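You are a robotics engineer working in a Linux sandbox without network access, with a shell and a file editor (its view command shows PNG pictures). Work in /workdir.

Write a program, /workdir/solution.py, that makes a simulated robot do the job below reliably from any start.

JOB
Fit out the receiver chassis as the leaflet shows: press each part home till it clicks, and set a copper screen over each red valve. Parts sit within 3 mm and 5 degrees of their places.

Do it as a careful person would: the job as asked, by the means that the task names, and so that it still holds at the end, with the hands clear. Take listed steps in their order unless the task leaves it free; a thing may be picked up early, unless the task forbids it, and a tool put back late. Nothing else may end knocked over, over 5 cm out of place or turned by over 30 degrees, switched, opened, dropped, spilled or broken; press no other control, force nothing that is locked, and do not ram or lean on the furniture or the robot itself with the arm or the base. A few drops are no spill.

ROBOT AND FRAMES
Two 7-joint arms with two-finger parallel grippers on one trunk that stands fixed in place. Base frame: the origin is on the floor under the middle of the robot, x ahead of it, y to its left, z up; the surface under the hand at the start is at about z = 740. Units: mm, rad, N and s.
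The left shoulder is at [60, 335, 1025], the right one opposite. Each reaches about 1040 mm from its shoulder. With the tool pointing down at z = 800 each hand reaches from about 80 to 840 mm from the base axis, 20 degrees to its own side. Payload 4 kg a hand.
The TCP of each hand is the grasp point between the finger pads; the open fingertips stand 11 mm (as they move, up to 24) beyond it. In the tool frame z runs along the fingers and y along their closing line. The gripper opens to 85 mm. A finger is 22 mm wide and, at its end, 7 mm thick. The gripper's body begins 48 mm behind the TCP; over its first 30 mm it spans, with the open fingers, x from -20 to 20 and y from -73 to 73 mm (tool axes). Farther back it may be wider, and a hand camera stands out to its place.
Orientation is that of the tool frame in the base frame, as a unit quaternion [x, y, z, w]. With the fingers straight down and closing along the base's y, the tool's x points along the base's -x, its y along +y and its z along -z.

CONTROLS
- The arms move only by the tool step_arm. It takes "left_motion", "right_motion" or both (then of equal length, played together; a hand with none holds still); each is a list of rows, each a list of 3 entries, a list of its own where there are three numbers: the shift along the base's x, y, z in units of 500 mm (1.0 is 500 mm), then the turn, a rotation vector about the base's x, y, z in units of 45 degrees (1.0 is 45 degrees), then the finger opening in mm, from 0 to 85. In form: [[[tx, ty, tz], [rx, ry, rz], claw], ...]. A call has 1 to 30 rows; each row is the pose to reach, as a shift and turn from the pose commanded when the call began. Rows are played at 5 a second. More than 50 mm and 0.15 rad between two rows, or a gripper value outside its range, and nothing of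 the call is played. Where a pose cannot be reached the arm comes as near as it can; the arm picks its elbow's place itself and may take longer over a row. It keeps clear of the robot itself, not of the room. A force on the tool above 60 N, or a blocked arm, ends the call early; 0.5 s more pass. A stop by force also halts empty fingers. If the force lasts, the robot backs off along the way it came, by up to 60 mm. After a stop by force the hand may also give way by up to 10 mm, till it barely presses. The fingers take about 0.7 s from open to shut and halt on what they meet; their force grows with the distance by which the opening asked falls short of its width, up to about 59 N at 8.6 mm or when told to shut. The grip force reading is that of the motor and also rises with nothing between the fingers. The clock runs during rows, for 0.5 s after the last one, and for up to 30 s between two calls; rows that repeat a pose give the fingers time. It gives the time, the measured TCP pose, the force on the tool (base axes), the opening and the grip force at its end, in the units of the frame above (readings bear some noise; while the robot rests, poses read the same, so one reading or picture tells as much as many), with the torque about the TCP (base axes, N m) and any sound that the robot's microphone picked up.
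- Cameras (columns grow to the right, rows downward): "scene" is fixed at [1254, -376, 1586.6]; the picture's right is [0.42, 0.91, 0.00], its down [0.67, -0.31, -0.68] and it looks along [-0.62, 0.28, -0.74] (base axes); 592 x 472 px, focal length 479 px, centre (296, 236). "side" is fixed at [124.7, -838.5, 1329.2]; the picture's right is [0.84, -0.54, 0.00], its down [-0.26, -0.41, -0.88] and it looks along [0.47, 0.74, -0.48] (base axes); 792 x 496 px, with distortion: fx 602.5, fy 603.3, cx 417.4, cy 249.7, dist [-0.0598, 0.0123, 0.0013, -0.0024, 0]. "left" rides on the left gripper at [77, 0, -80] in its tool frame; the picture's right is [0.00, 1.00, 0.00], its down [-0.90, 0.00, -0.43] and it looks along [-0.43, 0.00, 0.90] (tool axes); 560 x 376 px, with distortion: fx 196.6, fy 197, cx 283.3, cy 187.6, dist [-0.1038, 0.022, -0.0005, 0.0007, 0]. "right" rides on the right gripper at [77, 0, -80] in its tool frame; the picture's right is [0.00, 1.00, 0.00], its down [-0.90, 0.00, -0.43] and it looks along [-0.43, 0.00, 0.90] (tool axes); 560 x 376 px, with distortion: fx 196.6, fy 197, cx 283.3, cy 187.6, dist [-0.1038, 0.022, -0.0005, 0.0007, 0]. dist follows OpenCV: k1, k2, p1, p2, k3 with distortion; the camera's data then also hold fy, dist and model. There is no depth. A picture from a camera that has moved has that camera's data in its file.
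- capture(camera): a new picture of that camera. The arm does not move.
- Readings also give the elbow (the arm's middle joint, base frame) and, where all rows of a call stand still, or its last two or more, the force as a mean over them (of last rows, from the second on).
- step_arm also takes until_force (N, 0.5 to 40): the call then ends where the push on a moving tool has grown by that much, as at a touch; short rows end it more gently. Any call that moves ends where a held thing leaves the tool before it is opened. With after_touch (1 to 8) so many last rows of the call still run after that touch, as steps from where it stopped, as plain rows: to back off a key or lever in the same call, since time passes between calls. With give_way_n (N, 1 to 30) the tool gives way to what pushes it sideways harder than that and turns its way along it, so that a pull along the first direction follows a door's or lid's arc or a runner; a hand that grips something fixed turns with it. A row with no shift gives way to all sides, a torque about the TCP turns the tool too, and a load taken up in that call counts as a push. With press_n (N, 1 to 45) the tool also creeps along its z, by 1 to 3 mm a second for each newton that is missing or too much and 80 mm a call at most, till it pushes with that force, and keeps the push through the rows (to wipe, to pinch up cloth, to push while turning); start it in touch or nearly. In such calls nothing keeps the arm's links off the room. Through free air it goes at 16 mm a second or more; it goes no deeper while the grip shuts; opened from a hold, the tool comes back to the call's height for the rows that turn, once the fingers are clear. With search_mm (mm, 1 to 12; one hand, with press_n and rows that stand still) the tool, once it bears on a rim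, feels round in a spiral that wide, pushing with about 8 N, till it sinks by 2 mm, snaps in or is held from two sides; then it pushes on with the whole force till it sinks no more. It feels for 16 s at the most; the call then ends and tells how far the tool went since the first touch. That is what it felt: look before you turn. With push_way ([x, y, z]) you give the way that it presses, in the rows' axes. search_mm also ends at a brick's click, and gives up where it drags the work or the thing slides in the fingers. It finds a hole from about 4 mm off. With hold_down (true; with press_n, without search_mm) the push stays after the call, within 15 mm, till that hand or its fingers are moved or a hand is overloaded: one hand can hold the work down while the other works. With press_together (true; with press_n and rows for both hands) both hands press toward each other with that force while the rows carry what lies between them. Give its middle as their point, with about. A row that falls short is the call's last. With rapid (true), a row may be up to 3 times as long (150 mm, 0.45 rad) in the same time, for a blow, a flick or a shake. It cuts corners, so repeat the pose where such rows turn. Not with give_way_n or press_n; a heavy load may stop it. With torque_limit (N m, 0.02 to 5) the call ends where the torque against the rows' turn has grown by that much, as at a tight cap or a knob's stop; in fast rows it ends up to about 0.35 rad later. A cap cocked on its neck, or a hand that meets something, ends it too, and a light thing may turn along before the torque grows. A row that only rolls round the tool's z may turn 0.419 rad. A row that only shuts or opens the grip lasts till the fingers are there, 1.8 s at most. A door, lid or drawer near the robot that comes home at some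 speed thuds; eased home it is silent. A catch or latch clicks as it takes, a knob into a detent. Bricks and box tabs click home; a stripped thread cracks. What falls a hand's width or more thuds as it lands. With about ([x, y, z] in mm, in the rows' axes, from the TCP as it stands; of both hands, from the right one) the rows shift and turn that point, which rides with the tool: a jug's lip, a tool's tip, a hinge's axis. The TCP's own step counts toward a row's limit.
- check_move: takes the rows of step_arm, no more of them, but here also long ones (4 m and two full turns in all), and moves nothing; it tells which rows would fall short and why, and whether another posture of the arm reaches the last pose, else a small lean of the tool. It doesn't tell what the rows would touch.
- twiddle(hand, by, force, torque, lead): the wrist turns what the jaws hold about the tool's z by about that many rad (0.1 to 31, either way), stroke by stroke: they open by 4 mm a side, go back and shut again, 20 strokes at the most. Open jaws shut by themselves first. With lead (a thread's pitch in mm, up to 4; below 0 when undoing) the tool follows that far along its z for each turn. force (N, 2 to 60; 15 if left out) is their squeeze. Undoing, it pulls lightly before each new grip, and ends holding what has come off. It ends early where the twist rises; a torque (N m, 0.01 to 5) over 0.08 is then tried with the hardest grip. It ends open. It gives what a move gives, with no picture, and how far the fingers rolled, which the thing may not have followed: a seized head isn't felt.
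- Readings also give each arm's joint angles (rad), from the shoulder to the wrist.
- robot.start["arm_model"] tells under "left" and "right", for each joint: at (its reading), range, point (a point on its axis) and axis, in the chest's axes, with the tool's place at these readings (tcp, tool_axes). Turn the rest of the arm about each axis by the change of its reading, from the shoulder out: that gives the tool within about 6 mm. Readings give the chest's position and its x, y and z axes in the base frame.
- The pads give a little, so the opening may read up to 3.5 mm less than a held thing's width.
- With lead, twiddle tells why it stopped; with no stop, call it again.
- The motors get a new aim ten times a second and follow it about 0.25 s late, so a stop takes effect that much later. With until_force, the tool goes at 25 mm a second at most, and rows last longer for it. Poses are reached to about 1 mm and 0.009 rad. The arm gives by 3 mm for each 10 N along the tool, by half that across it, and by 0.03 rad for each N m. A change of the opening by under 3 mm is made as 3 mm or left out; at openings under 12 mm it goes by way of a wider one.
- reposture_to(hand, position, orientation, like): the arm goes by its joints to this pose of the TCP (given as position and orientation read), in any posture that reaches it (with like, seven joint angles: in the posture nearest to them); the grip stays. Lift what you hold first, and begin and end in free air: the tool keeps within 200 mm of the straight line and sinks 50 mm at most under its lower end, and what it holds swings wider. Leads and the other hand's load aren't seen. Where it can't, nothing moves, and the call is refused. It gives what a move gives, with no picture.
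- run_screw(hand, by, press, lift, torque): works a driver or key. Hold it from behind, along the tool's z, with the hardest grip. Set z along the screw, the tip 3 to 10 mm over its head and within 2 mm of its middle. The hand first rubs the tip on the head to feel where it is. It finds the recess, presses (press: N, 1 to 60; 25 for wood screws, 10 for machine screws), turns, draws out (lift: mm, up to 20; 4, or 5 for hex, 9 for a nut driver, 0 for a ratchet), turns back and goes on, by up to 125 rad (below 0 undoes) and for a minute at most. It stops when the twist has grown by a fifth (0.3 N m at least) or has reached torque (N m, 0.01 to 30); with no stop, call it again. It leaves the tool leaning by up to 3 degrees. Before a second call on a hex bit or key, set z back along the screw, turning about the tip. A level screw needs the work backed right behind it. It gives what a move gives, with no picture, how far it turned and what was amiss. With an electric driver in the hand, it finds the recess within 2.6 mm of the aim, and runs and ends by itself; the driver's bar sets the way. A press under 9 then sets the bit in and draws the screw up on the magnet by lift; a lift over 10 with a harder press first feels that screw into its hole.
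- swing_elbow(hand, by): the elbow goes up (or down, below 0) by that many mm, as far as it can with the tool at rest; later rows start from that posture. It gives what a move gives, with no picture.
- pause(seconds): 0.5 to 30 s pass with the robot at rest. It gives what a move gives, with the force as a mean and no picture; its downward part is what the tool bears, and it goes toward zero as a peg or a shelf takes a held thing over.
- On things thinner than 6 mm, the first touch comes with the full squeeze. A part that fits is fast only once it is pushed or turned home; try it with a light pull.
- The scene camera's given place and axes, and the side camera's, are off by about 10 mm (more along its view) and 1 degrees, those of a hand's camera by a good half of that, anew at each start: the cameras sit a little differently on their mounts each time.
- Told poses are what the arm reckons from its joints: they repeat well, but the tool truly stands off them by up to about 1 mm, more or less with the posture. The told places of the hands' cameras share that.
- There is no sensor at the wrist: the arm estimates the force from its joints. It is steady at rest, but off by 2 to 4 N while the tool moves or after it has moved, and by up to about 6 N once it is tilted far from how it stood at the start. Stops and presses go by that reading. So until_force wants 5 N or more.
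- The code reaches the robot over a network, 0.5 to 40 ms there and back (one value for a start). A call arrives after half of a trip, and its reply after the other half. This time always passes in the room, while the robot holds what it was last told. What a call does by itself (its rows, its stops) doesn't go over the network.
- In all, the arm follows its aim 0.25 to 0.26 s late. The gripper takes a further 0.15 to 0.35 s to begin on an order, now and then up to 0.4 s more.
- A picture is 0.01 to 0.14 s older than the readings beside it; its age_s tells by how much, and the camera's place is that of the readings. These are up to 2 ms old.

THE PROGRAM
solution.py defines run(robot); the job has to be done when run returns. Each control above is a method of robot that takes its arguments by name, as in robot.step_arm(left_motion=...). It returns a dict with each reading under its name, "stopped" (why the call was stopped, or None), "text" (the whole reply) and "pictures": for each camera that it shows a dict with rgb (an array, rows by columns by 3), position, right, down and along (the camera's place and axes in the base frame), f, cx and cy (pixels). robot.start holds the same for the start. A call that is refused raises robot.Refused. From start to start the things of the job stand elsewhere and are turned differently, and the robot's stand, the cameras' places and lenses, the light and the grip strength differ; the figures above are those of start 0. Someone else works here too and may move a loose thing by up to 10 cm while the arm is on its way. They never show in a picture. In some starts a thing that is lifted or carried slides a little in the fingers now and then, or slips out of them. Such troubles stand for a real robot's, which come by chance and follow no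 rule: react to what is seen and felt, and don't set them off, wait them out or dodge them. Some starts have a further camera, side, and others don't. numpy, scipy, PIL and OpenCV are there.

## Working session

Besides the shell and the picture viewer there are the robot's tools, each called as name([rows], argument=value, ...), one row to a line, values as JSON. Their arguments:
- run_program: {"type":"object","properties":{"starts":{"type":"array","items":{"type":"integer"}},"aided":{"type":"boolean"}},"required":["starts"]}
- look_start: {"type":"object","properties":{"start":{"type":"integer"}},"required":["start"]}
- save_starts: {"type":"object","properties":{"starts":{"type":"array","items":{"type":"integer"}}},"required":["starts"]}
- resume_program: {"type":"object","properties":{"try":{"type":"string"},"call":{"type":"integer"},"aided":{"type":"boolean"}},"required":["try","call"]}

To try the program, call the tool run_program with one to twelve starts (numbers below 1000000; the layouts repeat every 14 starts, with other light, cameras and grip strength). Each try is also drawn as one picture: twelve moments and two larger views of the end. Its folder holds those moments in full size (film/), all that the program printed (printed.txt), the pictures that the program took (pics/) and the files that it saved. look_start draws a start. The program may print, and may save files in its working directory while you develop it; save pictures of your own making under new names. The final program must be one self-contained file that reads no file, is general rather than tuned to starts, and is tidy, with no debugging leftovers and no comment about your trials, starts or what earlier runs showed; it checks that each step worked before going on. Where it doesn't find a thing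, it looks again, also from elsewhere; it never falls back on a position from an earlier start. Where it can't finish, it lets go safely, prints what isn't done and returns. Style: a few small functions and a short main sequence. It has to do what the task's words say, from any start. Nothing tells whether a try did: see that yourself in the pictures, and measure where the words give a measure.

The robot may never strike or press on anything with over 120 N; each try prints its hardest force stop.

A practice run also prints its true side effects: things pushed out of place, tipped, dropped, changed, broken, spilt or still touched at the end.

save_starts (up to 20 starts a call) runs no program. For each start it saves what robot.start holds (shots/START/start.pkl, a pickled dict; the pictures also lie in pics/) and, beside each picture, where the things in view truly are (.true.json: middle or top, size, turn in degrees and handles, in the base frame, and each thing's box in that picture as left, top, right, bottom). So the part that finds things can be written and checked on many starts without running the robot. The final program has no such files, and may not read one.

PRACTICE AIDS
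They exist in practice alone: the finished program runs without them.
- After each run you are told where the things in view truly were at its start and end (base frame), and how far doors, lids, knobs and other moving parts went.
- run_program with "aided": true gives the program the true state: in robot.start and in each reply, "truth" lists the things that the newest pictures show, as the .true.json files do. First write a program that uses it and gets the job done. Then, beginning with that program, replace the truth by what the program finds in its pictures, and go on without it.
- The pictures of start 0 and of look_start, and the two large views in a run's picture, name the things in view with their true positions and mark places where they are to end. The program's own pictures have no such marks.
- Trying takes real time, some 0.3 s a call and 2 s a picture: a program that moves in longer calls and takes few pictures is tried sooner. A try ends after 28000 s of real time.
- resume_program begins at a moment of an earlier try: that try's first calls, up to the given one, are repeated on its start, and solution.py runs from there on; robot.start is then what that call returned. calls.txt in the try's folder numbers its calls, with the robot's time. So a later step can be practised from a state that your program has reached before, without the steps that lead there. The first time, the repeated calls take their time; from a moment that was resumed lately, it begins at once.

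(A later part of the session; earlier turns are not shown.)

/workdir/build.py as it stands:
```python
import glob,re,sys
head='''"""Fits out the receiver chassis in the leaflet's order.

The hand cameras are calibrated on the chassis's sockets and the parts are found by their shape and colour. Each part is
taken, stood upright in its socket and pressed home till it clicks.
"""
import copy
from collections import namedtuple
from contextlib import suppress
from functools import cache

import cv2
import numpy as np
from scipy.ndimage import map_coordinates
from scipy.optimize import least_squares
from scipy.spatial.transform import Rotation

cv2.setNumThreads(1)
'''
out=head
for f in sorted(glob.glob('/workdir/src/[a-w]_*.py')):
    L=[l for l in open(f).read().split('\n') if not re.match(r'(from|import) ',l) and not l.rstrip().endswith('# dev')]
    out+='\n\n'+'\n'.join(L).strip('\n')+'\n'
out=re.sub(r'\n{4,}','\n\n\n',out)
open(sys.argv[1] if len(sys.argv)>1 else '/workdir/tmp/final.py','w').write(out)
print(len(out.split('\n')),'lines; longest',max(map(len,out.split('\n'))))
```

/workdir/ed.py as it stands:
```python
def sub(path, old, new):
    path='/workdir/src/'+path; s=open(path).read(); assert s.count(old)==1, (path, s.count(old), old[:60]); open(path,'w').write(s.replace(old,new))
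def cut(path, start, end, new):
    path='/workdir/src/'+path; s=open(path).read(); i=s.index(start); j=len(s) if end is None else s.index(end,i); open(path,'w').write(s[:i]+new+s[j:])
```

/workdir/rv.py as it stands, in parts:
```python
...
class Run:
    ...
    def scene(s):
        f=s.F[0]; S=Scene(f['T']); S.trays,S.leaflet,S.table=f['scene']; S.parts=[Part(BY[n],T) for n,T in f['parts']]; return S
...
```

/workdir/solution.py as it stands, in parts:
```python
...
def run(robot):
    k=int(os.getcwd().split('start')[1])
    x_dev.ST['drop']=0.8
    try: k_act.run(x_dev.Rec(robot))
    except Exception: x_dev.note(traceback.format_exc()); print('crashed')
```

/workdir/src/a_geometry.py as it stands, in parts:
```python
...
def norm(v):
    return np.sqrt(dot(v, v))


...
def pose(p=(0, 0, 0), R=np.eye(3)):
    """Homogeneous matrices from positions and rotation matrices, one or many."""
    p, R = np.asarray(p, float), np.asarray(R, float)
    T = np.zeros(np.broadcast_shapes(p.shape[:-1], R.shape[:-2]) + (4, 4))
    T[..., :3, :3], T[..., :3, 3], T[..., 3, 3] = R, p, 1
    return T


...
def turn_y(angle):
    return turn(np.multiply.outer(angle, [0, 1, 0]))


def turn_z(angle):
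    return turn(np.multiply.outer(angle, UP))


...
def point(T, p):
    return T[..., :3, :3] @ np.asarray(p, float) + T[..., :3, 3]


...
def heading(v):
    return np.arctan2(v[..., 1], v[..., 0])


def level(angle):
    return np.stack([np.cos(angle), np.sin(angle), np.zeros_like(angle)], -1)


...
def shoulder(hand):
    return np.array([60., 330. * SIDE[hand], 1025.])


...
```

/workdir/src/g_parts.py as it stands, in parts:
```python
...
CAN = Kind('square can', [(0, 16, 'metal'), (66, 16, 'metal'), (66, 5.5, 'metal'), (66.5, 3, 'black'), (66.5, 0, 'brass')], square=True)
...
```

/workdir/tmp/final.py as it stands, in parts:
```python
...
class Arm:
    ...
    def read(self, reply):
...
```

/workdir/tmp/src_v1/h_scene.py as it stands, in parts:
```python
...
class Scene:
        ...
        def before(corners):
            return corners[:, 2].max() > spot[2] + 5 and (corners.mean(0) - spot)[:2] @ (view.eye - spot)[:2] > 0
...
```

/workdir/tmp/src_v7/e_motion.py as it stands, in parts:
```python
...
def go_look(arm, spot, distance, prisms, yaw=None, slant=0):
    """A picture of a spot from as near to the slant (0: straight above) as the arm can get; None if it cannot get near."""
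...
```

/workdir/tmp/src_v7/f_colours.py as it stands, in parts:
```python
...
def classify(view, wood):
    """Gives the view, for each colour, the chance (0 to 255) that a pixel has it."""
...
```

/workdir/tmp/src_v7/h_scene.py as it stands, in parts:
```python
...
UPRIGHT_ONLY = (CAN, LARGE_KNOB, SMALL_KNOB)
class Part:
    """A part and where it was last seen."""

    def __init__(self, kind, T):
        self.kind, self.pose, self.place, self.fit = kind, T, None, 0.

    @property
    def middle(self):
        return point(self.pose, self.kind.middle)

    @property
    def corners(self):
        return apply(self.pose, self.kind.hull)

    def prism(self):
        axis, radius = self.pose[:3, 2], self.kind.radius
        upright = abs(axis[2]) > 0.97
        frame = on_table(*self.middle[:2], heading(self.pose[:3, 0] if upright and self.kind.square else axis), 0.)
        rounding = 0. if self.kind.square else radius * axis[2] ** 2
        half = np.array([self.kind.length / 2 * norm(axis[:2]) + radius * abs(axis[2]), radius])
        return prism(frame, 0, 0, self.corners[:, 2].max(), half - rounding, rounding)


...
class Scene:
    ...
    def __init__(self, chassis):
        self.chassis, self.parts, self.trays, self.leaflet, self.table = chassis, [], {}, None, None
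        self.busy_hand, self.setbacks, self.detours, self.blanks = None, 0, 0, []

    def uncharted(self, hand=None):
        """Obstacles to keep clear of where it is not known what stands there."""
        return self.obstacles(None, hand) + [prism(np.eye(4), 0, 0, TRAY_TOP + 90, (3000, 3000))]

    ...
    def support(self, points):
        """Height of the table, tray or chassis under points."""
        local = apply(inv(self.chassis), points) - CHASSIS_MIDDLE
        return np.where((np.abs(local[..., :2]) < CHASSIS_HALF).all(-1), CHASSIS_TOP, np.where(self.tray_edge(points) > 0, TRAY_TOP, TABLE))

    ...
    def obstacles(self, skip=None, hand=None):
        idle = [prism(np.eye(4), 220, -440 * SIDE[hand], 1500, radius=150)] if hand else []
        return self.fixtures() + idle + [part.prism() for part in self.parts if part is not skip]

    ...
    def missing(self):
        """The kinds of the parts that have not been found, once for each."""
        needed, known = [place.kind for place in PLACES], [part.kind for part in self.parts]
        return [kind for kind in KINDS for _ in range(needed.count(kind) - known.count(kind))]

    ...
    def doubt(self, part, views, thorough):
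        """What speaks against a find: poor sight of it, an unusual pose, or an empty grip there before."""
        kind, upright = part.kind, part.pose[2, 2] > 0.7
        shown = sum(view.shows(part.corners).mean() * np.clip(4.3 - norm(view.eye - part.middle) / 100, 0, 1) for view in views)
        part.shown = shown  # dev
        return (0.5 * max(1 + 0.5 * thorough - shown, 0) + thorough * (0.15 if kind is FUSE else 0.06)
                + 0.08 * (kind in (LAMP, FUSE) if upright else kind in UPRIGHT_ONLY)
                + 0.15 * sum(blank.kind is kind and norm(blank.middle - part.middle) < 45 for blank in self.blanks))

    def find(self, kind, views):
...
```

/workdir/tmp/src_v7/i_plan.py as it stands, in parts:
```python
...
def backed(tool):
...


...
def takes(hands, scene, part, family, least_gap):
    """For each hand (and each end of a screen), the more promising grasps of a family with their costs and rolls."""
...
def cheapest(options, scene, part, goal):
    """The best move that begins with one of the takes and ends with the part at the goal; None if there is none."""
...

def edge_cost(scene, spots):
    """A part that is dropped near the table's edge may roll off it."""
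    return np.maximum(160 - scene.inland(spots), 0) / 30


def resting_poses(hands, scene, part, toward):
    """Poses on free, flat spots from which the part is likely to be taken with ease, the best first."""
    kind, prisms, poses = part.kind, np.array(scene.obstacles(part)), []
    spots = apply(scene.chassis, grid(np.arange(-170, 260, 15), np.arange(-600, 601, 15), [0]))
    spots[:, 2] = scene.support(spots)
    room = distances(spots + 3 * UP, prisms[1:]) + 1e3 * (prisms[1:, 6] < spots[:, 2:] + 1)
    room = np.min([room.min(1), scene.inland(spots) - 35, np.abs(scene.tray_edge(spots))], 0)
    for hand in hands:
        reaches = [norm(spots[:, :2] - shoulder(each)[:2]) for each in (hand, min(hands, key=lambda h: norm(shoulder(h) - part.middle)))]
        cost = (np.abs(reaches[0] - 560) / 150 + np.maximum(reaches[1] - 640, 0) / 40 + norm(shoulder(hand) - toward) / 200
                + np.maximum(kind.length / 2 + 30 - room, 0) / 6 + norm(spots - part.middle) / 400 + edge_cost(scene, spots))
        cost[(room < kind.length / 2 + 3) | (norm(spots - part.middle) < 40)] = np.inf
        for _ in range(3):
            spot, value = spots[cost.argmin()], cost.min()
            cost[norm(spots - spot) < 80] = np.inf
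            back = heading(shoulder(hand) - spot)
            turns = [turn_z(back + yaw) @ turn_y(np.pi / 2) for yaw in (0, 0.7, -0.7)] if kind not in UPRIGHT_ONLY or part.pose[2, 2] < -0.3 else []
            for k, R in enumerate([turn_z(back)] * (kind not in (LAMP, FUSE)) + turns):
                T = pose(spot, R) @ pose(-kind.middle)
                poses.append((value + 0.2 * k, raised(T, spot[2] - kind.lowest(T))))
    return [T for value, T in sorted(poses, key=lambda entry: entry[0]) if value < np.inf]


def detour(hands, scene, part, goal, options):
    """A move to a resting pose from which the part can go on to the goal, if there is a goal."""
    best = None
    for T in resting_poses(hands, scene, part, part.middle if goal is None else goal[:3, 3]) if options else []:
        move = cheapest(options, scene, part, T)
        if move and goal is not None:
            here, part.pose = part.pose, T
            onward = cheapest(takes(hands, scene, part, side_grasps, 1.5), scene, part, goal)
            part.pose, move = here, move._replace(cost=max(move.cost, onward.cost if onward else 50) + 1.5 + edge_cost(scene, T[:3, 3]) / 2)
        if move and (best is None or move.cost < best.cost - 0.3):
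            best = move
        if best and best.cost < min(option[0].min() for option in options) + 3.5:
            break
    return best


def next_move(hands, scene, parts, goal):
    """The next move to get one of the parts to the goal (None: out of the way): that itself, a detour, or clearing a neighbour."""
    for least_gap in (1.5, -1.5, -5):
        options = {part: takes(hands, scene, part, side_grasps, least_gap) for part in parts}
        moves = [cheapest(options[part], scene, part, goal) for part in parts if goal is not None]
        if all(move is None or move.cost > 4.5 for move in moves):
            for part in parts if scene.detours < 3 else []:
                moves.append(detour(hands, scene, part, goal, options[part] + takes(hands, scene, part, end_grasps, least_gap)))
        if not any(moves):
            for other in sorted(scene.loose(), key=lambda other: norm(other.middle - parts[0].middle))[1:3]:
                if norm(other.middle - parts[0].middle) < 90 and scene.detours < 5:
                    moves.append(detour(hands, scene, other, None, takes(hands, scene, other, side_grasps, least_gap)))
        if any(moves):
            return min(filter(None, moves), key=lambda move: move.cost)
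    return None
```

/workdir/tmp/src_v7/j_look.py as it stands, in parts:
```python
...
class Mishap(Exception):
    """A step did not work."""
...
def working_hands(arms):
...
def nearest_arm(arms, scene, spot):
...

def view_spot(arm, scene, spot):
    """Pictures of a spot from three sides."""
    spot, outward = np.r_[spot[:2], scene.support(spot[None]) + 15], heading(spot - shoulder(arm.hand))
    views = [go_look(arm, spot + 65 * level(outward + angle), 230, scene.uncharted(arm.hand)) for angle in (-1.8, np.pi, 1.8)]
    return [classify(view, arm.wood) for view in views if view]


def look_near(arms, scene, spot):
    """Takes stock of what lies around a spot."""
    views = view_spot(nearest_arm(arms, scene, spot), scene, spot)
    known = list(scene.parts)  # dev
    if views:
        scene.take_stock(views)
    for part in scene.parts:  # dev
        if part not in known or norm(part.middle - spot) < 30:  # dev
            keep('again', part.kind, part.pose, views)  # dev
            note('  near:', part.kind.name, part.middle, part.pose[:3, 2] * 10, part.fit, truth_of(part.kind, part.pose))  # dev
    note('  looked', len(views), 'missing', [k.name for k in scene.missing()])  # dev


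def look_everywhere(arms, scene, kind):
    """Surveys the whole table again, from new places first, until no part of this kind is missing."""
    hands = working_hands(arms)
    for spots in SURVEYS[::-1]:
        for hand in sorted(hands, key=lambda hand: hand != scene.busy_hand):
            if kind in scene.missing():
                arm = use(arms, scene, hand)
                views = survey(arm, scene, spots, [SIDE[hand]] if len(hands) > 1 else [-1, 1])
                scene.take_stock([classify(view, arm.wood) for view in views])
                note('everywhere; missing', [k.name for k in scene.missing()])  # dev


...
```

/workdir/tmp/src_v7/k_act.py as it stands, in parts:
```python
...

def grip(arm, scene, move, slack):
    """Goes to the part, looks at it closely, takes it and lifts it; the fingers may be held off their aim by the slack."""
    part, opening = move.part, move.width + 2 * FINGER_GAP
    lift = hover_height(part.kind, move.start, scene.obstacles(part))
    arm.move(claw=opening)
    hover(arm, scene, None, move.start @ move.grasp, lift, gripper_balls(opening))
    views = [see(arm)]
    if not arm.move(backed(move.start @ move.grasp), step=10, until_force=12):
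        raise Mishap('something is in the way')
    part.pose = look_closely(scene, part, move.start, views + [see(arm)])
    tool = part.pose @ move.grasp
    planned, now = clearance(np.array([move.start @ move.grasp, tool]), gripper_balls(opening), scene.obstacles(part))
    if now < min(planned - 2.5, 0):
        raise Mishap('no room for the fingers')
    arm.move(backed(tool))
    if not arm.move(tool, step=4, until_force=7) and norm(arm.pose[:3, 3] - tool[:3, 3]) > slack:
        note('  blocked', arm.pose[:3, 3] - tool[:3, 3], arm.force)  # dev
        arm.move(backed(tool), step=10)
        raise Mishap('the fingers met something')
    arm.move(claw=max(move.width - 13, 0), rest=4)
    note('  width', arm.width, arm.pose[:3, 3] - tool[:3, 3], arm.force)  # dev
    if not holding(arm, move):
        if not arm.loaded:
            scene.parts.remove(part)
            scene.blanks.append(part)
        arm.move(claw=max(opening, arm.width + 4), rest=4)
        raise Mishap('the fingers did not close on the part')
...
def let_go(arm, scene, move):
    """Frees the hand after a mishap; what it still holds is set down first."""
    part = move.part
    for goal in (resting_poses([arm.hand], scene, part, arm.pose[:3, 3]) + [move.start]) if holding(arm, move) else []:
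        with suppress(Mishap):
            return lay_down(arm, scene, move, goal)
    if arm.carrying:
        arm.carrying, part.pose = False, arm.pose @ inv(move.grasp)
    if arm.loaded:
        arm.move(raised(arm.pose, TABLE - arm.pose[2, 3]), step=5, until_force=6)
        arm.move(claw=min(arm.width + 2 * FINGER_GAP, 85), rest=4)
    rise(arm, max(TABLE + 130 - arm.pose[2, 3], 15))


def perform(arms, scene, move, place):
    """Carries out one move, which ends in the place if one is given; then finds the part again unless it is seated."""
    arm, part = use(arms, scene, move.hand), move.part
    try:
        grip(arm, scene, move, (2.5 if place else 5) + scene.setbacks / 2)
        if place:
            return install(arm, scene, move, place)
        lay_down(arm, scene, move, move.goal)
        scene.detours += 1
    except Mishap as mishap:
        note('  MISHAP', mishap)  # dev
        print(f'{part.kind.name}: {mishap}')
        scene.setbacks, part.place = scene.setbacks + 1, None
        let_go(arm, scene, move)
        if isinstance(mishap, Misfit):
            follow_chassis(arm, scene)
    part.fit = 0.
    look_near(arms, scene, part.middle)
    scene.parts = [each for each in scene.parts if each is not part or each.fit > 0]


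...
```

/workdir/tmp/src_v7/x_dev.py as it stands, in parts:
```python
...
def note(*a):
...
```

```bash
cd /workdir && python - <<'E'
from ed import *
# reach_in
sub('k_act.py','''def grip(arm, scene, move, slack):''','''def reach_in(arm, tool, slack):
    """Lowers the open fingers round a part, giving way where they brush something; False if they do not get there."""
    aim = tool
    for _ in range(4):
        arrived = arm.move(aim, step=4, until_force=7)
        _, aside, short = miss = point(inv(aim), arm.pose[:3, 3])
        if arrived or norm(miss) < slack:
            return True
        note('  blocked', miss, arm.force)  # dev
        aim = aim @ pose([0, aside + 2 * np.sign(aside), 0])
        if abs(aside) < 1.5 or norm(aim[:3, 3] - tool[:3, 3]) > 15:
            break
        arm.move(aim @ pose((short - 2) * UP), step=4)
    arm.move(backed(aim), step=10)
    return False


def grip(arm, scene, move, slack):''')
cut('k_act.py','''    if not arm.move(tool, step=4, until_force=7) and norm''','''        raise Mishap('the fingers met something')''','''    if not reach_in(arm, tool, slack):
''')
# lost spots
sub('k_act.py','''        arm.carrying, part.pose = False, arm.pose @ inv(move.grasp)
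''','''        arm.carrying, part.pose = False, arm.pose @ inv(move.grasp)
        scene.lost[part.kind] = part.middle
''')
sub('k_act.py','''    scene.parts = [each for each in scene.parts if each is not part or each.fit > 0]
''','''    scene.parts = [each for each in scene.parts if each is not part or each.fit > 0]
''')
sub('h_scene.py','''self.busy_hand, self.setbacks, self.detours, self.blanks = None, 0, 0, []''','''self.busy_hand, self.setbacks, self.detours, self.blanks, self.lost = None, 0, 0, [], {}''')
sub('h_scene.py','''        """What speaks against a find: poor sight of it, an unusual pose, or an empty grip there before."""''','''        """What speaks against a find: poor sight, an unusual pose or an empty grip there; less where such a part fell."""''')
sub('h_scene.py','''                + 0.15 * sum(blank.kind is kind and norm(blank.middle - part.middle) < 45 for blank in self.blanks))''','''                + 0.15 * sum(blank.kind is kind and norm(blank.middle - part.middle) < 45 for blank in self.blanks)
                - 0.08 * (kind in self.lost and norm((self.lost[kind] - part.middle)[:2]) < 130))''')
cut('j_look.py','def view_spot(','    known = list(scene.parts)','''def view_spot(arm, scene, spot, ring=65):
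    """Pictures of a spot from three sides, so far to the side; from the other three sides if that is below 0."""
    spot, outward = np.r_[spot[:2], scene.support(spot[None]) + 15], heading(spot - shoulder(arm.hand))
    views = [go_look(arm, spot + ring * level(outward + angle), 230, scene.uncharted(arm.hand)) for angle in (-1.8, np.pi, 1.8)]
    return [classify(view, arm.wood) for view in views if view]


def look_near(arms, scene, spot, ring=65):
    """Takes stock of what lies around a spot."""
    views = view_spot(nearest_arm(arms, scene, spot), scene, spot, ring)
''')
sub('j_look.py','''    """Surveys the whole table again, from new places first, until no part of this kind is missing."""
    hands = working_hands(arms)
''','''    """Looks where such a part fell, then over the whole table, from new places first, until none of its kind is missing."""
    hands = working_hands(arms)
    if kind in scene.missing() and kind in scene.lost:
        look_near(arms, scene, scene.lost[kind], -90)
''')
# askew
sub('h_scene.py','''    def prism(self):
        axis, radius''','''    @property
    def askew(self):
        """Whether it rests in such a way that its pose is hard to tell."""
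        return abs(self.pose[2, 2]) < 0.97 and (self.kind is CAN or abs(self.pose[2, 2]) > 0.25)

    def prism(self):
        axis, radius''')
sub('i_plan.py','''def edge_cost(''','''def direct(options, scene, part, goal):
    """The best move to a part's place; it is dear if the part had better be set down properly first."""
    move = cheapest(options, scene, part, goal)
    return move and move._replace(cost=move.cost + 6 * part.askew)


def edge_cost(''')
sub('i_plan.py','onward = cheapest(takes(','onward = direct(takes(')
sub('i_plan.py','moves = [cheapest(options[part], scene, part, goal) for part','moves = [direct(options[part], scene, part, goal) for part')
sub('i_plan.py','''            turns = [turn_z(back + yaw) @ turn_y(np.pi / 2) for yaw in (0, 0.7, -0.7)] if kind not in UPRIGHT_ONLY or part.pose[2, 2] < -0.3 else []
''','''            turns = [turn_z(back + yaw) @ turn_y(np.pi / 2) for yaw in (0, 0.7, -0.7) if may_lie]
''')
sub('i_plan.py','''    kind, prisms, poses = part.kind, np.array(scene.obstacles(part)), []
''','''    kind, prisms, poses = part.kind, np.array(scene.obstacles(part)), []
    may_lie = kind not in UPRIGHT_ONLY or part.pose[2, 2] < (0.9 if kind is CAN else -0.3)
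''')
E
grep -n "view_spot\|look_near" src/*.py; python t43.py 2>&1 | head -5; sed -n 1,40p t43.py; sed -n 1,60p t25.py
```

```text
src/j_look.py:110:def view_spot(arm, scene, spot, ring=65):
src/j_look.py:117:def look_near(arms, scene, spot, ring=65):
src/j_look.py:119:    views = view_spot(nearest_arm(arms, scene, spot), scene, spot, ring)
src/j_look.py:134:        look_near(arms, scene, scene.lost[kind], -90)
src/k_act.py:238:        lean = seat_lean(scene, part, views + view_spot(arm, scene, part.middle))
src/k_act.py:309:    look_near(arms, scene, part.middle)
src/k_act.py:326:        look_near(arms, scene, part.middle)
Traceback (most recent call last):
  File "/workdir/t43.py", line 8, in <module>
    E=pickle.load(open(sys.argv[1],'rb')); sel=sys.argv[2] if len(sys.argv)>2 else ''
                       ~~~~~~~~^^^
IndexError: list index out of range
from sa import *
import time
def load(e):
    S=Scene(e['S'][0]); S.trays,S.leaflet,S.table=e['S'][1:4]
    for n,T,pl in e['S'][4]: p=Part(BY[n],T); p.place=None if pl is None else PLACES[pl]; S.parts.append(p)
    return S,[classify(v,v.wood) for v in e['V']],BY[e['kind']]
if __name__=='__main__':
  E=pickle.load(open(sys.argv[1],'rb')); sel=sys.argv[2] if len(sys.argv)>2 else ''
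  for i,e in enumerate(E):
    if sel in('0','1'):
        if i%2!=int(sel): continue
    elif sel not in e['kind']: continue
    S,V,kind=load(e); t=time.time(); p=S.find(kind,V); s=''
    if p and e['truth']:
        tr=min(e['truth'],key=lambda t:norm(p.middle-t['centre'])); d=tr['centre']-p.middle; tilt=np.degrees(np.arccos(p.pose[2,2]))
        s=f"d {d} tilt {tilt:.0f}/{tr['tilt']} "+('BAD' if norm(d)>4.5 or abs(tilt-tr['tilt'])>12 else '')
    elif e['truth']: s='MISS '+str([(point(inv(S.chassis),np.array(t['centre'])).round(),t['tilt']) for t in e['truth']])
    print(i,e['name'][-3:],e['t'],kind.name,p and f'{p.fit:.2f} sh{p.shown:.1f} {point(inv(S.chassis),p.middle).round()}',s,f'{time.time()-t:.0f}s',flush=True)
    for v in V: del v.chances
# kinematic dry run of the whole job on recorded scenes
from rv import *
import k_act,j_look,e_motion,x_dev,time
class Robot:
    Refused=KeyError
    def __init__(s): s.j={'left':np.array([-0.073,0.251,-0.62,1.466,0.145,1.47,2.595]),'right':np.array([-0.52,0.382,-1.255,1.518,0.363,1.503,2.403])}; s.w={'left':85,'right':85}; s.t=0; s.track=[]
    def reply(s):
        r={'stopped':None}
        for h,j in s.j.items():
            T=forward(h,j); r.update({h+'_position':T[:3,3],h+'_orientation':Rotation.from_matrix(T[:3,:3]).as_quat(),h+'_joint angles':j,h+'_wrist_force':np.zeros(3),h+'_grip_width':s.w[h]})
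        return r
    @property
    def start(s): return dict(s.reply(),pictures={h:dict(rgb=np.zeros((4,4,3)),position=point(forward(h,j),[77,0,-80]),along=forward(h,j)[:3,:3]@[-.43,0,.9],right=forward(h,j)[:3,1],f=1,cx=1,cy=1) for h,j in s.j.items()})
    def step_arm(s,**k):
        h='left' if 'left_motion' in k else 'right'; T0=forward(h,s.j[h])
        for sh,tw,c in k[h+'_motion']:
            s.j[h]=polish(h,pose(T0[:3,3]+500*np.array(sh),turn(np.array(tw)*np.pi/4)@T0[:3,:3]),s.j[h]); s.w[h]=c; s.t+=.2; s.track.append((s.t,forward(h,s.j[h])))
        s.t+=.55; return s.reply()
    def reposture_to(s,hand,position,orientation,like):
        e=polish(hand,pose(position,Rotation.from_quat(orientation).as_matrix()),np.array(like)); n=int(np.abs(e-s.j[hand]).max()/.337/.2)+1
        for T in forward(hand,np.linspace(s.j[hand],e,n+1)[1:]): s.t+=.2; s.track.append((s.t,T))
        s.j[hand]=e; s.t+=.55; return s.reply()
def one(name):
    S=scene_of(name)[1]; R=Robot(); arms={h:Arm(R,h) for h in SIDE}; out=[]; log=[]
    for h,a in arms.items(): a.wood=0 if norm(shoulder(h)-S.chassis[:3,3])<900 else None
    k_act.see=lambda arm:None; k_act.look_closely=lambda s,p,T,v:T; k_act.holding=lambda a,m:a.claw<m.width; k_act.print=lambda *a:None; k_act.inspect=lambda *a:None
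    def near(arms,scene,spot):
        for p in scene.parts: p.fit=.8
    k_act.look_near=near; k_act.look_everywhere=lambda *a:None
    def insert(arm,tool,place): arm.move(tool,step=10); arm.clicked=True; return True
    k_act.insert=insert; k_act.note=lambda *a:log.append(a); e_motion.note=k_act.note
    def carry2(arm,scene,move,goal):
        n,t,c=len(R.track),R.t,time.time(); g=carry(arm,scene,move,goal)
        P=np.array([T@inv(move.grasp) for _,T in R.track[n:]]); mid=P[:,:3,3]+P[:,:3,:3]@move.part.kind.middle
        d=scene.inland(mid); h=move.part.kind.lowest(P)-scene.support(mid)
        out.append((R.t-t,time.time()-c,h.mean(),h.max(),(np.clip((100-d)/60,0,2)*h/50).sum()*.2,scene.inland(g[:3,3]),d.min()-d[0],move.cost)); return g
    k_act.carry=carry2
    Arm.loaded=property(lambda a:a.claw<a.held); Arm.held=0
    def grip2(arm,scene,move): grip(arm,scene,move)
    def release2(arm,scene,part): arm.move(claw=2*part.kind.radius+9); release(arm,scene,part)
    k_act.release=release2
    for place in PLACES: fill(arms,S,place)
    o=np.array(out); L=[a[0] for a in log]
    print(name if isinstance(name,str) else name[0],'moves',len(o),'high',L.count('  HIGH ROUTE'),'mishap',[str(a[1]) for a in log if 'MISHAP' in a[0]],'nomove',[a[1] for a in log if a[0]=='NO MOVE'],'legs',np.mean([a[1] for a in log if a[0]=='  skim'] or [0]).round(1),
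      f't {o[:,0].mean():.1f} cpu {o[:,1].mean():.1f} h {o[:,2].mean():.0f} max {o[:,3].mean():.0f} edge {o[:,4].sum():.1f} rest {o[:,5].min():.0f} out {o[:,6].min():.0f} cost {np.sort(o[:,7])[-3:]}',flush=True)
def scene_of(k):
    C,tr,lf,tb,ps=pickle.load(open('tmp/scenes.pkl','rb'))[k]; S=Scene(C); S.trays,S.leaflet,S.table=tr,lf,tb; S.parts=[Part(BY[n],T) for n,T in ps]; return k,S
if __name__=='__main__':
    if 'old' in sys.argv: k_act.skim=lambda *a:None
    from multiprocessing import Pool
    with Pool(2) as P: P.map(one,sys.argv[1].split(','),1)
```

```bash
cd /workdir && export OMP_NUM_THREADS=1 OPENBLAS_NUM_THREADS=1 && python - <<'E'
s=open('solution.py').read()
s=s.replace("    x_dev.ST['drop']=0.8\n","    x_dev.ST['drop']=1; x_dev.ST['only']={7,8} if k%2==0 else {1,2,4}\n")
open('solution.py','w').write(s)
E
cat solution.py; python build.py tmp/final.py && python undef.py tmp/final.py | grep -v "unused local"
```

```text
import os
os.environ['OMP_NUM_THREADS']=os.environ['OPENBLAS_NUM_THREADS']='1'
import sys; sys.path.insert(0,'/workdir/src')
import k_act, x_dev, traceback, cv2
cv2.setNumThreads(1)
def run(robot):
    k=int(os.getcwd().split('start')[1])
    x_dev.ST['drop']=1; x_dev.ST['only']={7,8} if k%2==0 else {1,2,4}
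    try: k_act.run(x_dev.Rec(robot))
    except Exception: x_dev.note(traceback.format_exc()); print('crashed')
1973 lines; longest 142
unused globals {'run'}
```

run_program(starts=[134,135,136], aided=true)

```text
start 134: the program ran to its end; ended at 510 s after 255 calls; force stops 0; side effects: none; picture: runs/023_start134/film.png
truly, at the start (base frame, mm): copper screen middle [457.0, 247.0, 777.0], turned -87.0 degrees; copper screen middle [820.0, -307.0, 761.0], turned 91.0 degrees; green coil middle [767.0, 393.0, 763.0], turned -138.0 degrees; blue coil middle [646.0, 550.0, 755.0], turned 46.0 degrees; red valve middle [501.0, 378.0, 764.0], turned -27.0 degrees; red valve middle [622.0, 317.0, 790.0], turned -93.0 degrees; gold valve middle [492.0, -334.0, 763.0], turned -39.0 degrees; clear valve middle [496.0, 190.0, 755.0], turned -114.0 degrees; clear valve middle [490.0, -202.0, 763.0], turned -49.0 degrees; square filter can middle [626.0, 392.0, 782.0], turned -93.0 degrees; square filter can middle [627.0, -275.0, 782.0], turned -90.0 degrees; smoothing capacitor middle [698.0, -460.0, 755.0], turned 72.0 degrees; smoothing capacitor middle [464.0, -67.0, 755.0], turned -125.0 degrees; large knob middle [554.0, 405.0, 759.0], turned -165.0 degrees; small knob middle [497.0, 575.0, 751.0], turned -54.0 degrees; small knob middle [516.0, -459.0, 751.0], turned 0.0 degrees
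truly, at the end (base frame, mm): copper screen middle [457.0, 247.0, 777.0], turned -87.0 degrees; copper screen middle [820.0, -307.0, 761.0], turned 91.0 degrees; green coil middle [767.0, 393.0, 763.0], turned -138.0 degrees; blue coil middle [646.0, 550.0, 755.0], turned 46.0 degrees; red valve middle [501.0, 378.0, 764.0], turned -27.0 degrees; red valve middle [622.0, 317.0, 790.0], turned -93.0 degrees; gold valve middle [495.0, -343.0, 764.0], turned -67.0 degrees; clear valve middle [496.0, 190.0, 755.0], turned -114.0 degrees; clear valve middle [492.0, -203.0, 764.0], turned -29.0 degrees; square filter can middle [642.0, -40.0, 818.0], turned -90.0 degrees; square filter can middle [642.0, 80.0, 818.0], turned 0.0 degrees; smoothing capacitor middle [698.0, -460.0, 755.0], turned 72.0 degrees; smoothing capacitor middle [464.0, -67.0, 755.0], turned -125.0 degrees; large knob middle [554.0, 405.0, 759.0], turned -165.0 degrees; small knob middle [497.0, 575.0, 751.0], turned -54.0 degrees; small knob middle [516.0, -459.0, 751.0], turned 0.0 degrees
square can: test drop
square can: the part slipped or met something
square can: test drop
Not fitted: large knob, small knob, small knob, fuse, lamp, capacitor, capacitor, blue coil, green coil, red valve, red valve, copper screen, copper screen, gold valve, clear valve, clear valve.

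start 135: the program ran to its end; ended at 1216 s after 624 calls; force stops 0; side effects: none; picture: runs/023_start135/film.png
truly, at the start (base frame, mm): copper screen middle [468.0, 452.0, 777.0], turned 16.0 degrees; copper screen middle [579.0, -531.0, 777.0], turned 98.0 degrees; green coil middle [478.0, 115.0, 755.0], turned -30.0 degrees; blue coil middle [569.0, 260.0, 763.0], turned 56.0 degrees; red valve middle [642.0, 461.0, 755.0], turned -171.0 degrees; red valve middle [639.0, 201.0, 790.0], turned -90.0 degrees; gold valve middle [684.0, -548.0, 755.0], turned 148.0 degrees; clear valve middle [711.0, 223.0, 764.0], turned -158.0 degrees; clear valve middle [770.0, -358.0, 763.0], turned 163.0 degrees; square filter can middle [639.0, 276.0, 782.0], turned -90.0 degrees; square filter can middle [630.0, -367.0, 782.0], turned -93.0 degrees; smoothing capacitor middle [451.0, -202.0, 755.0], turned -138.0 degrees; smoothing capacitor middle [501.0, -541.0, 755.0], turned -5.0 degrees; large knob middle [449.0, 23.0, 751.0], turned 72.0 degrees; small knob middle [491.0, 216.0, 759.0], turned -50.0 degrees; small knob middle [867.0, -469.0, 751.0], turned 77.0 degrees
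truly, at the end (base frame, mm): copper screen middle [468.0, 452.0, 777.0], turned 16.0 degrees; copper screen middle [579.0, -531.0, 777.0], turned 98.0 degrees; green coil middle [478.0, 115.0, 755.0], turned -30.0 degrees; blue coil middle [569.0, 260.0, 763.0], turned 56.0 degrees; red valve middle [642.0, 461.0, 755.0], turned -171.0 degrees; red valve middle [639.0, 201.0, 790.0], turned -90.0 degrees; gold valve middle [684.0, -548.0, 755.0], turned 148.0 degrees; clear valve middle [711.0, 223.0, 764.0], turned -158.0 degrees; clear valve middle [770.0, -358.0, 763.0], turned 163.0 degrees; square filter can middle [639.0, 276.0, 782.0], turned -90.0 degrees; square filter can middle [630.0, -367.0, 782.0], turned -93.0 degrees; smoothing capacitor middle [466.0, -118.0, 755.0], turned -36.0 degrees; smoothing capacitor middle [501.0, -541.0, 755.0], turned -5.0 degrees; large knob middle [592.0, 310.0, 759.0], turned 95.0 degrees; small knob middle [575.0, -96.0, 798.0], turned 109.0 degrees; small knob middle [575.0, -40.0, 798.0], turned 92.0 degrees
small knob: test drop
small knob: the fingers did not close on the part
small knob: test drop
large knob: test drop
lamp: test drop
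small knob: the fingers met something
lamp: test drop
lamp: the fingers met something
lamp: the fingers met something
lamp: the fingers met something
lamp: the fingers met something
lamp: the fingers met something
lamp: the fingers met something
lamp: the fingers met something
lamp: the fingers met something
lamp: the fingers met something
lamp: the fingers met something
lamp: the fingers did not close on the part
Not fitted: large knob, fuse, capacitor, capacitor, square can, square can, blue coil, green coil, red valve, red valve, copper screen, copper screen, gold valve, clear valve, clear valve.

start 136: the program ran to its end; ended at 400 s after 204 calls; force stops 0; side effects: none; picture: runs/023_start136/film.png
truly, at the start (base frame, mm): copper screen middle [650.0, 536.0, 777.0], turned 160.0 degrees; copper screen middle [839.0, -198.0, 761.0], turned 95.0 degrees; green coil middle [527.0, 309.0, 763.0], turned 140.0 degrees; blue coil middle [446.0, 403.0, 755.0], turned 179.0 degrees; red valve middle [426.0, 309.0, 755.0], turned 119.0 degrees; red valve middle [627.0, 300.0, 790.0], turned -90.0 degrees; gold valve middle [587.0, -169.0, 763.0], turned 0.0 degrees; clear valve middle [544.0, 552.0, 755.0], turned 146.0 degrees; clear valve middle [533.0, -461.0, 755.0], turned -26.0 degrees; square filter can middle [627.0, 375.0, 782.0], turned -90.0 degrees; square filter can middle [627.0, -275.0, 782.0], turned -90.0 degrees; smoothing capacitor middle [720.0, -409.0, 759.0], turned -145.0 degrees; smoothing capacitor middle [777.0, -377.0, 762.0], turned 0.0 degrees; large knob middle [785.0, 462.0, 756.0], turned -67.0 degrees; small knob middle [483.0, 203.0, 751.0], turned -58.0 degrees; small knob middle [461.0, 0.0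, 751.0], turned -3.0 degrees
truly, at the end (base frame, mm): copper screen middle [650.0, 536.0, 777.0], turned 160.0 degrees; copper screen middle [839.0, -198.0, 761.0], turned 95.0 degrees; green coil middle [529.0, 311.0, 763.0], turned 52.0 degrees; blue coil middle [446.0, 403.0, 755.0], turned 179.0 degrees; red valve middle [426.0, 309.0, 755.0], turned 119.0 degrees; red valve middle [627.0, 300.0, 790.0], turned -90.0 degrees; gold valve middle [587.0, -169.0, 763.0], turned 0.0 degrees; clear valve middle [544.0, 552.0, 755.0], turned 146.0 degrees; clear valve middle [533.0, -461.0, 755.0], turned -26.0 degrees; square filter can middle [642.0, 80.0, 818.0], turned 0.0 degrees; square filter can middle [642.0, -40.0, 818.0], turned 90.0 degrees; smoothing capacitor middle [720.0, -409.0, 759.0], turned -145.0 degrees; smoothing capacitor middle [777.0, -380.0, 762.0], turned -37.0 degrees; large knob middle [785.0, 462.0, 756.0], turned -67.0 degrees; small knob middle [483.0, 203.0, 751.0], turned -58.0 degrees; small knob middle [461.0, 0.0, 751.0], turned -3.0 degrees
square can: test drop
square can: the part slipped or met something
square can: test drop
Not fitted: large knob, small knob, small knob, fuse, lamp, capacitor, capacitor, blue coil, green coil, red valve, red valve, copper screen, copper screen, gold valve, clear valve, clear valve.
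```

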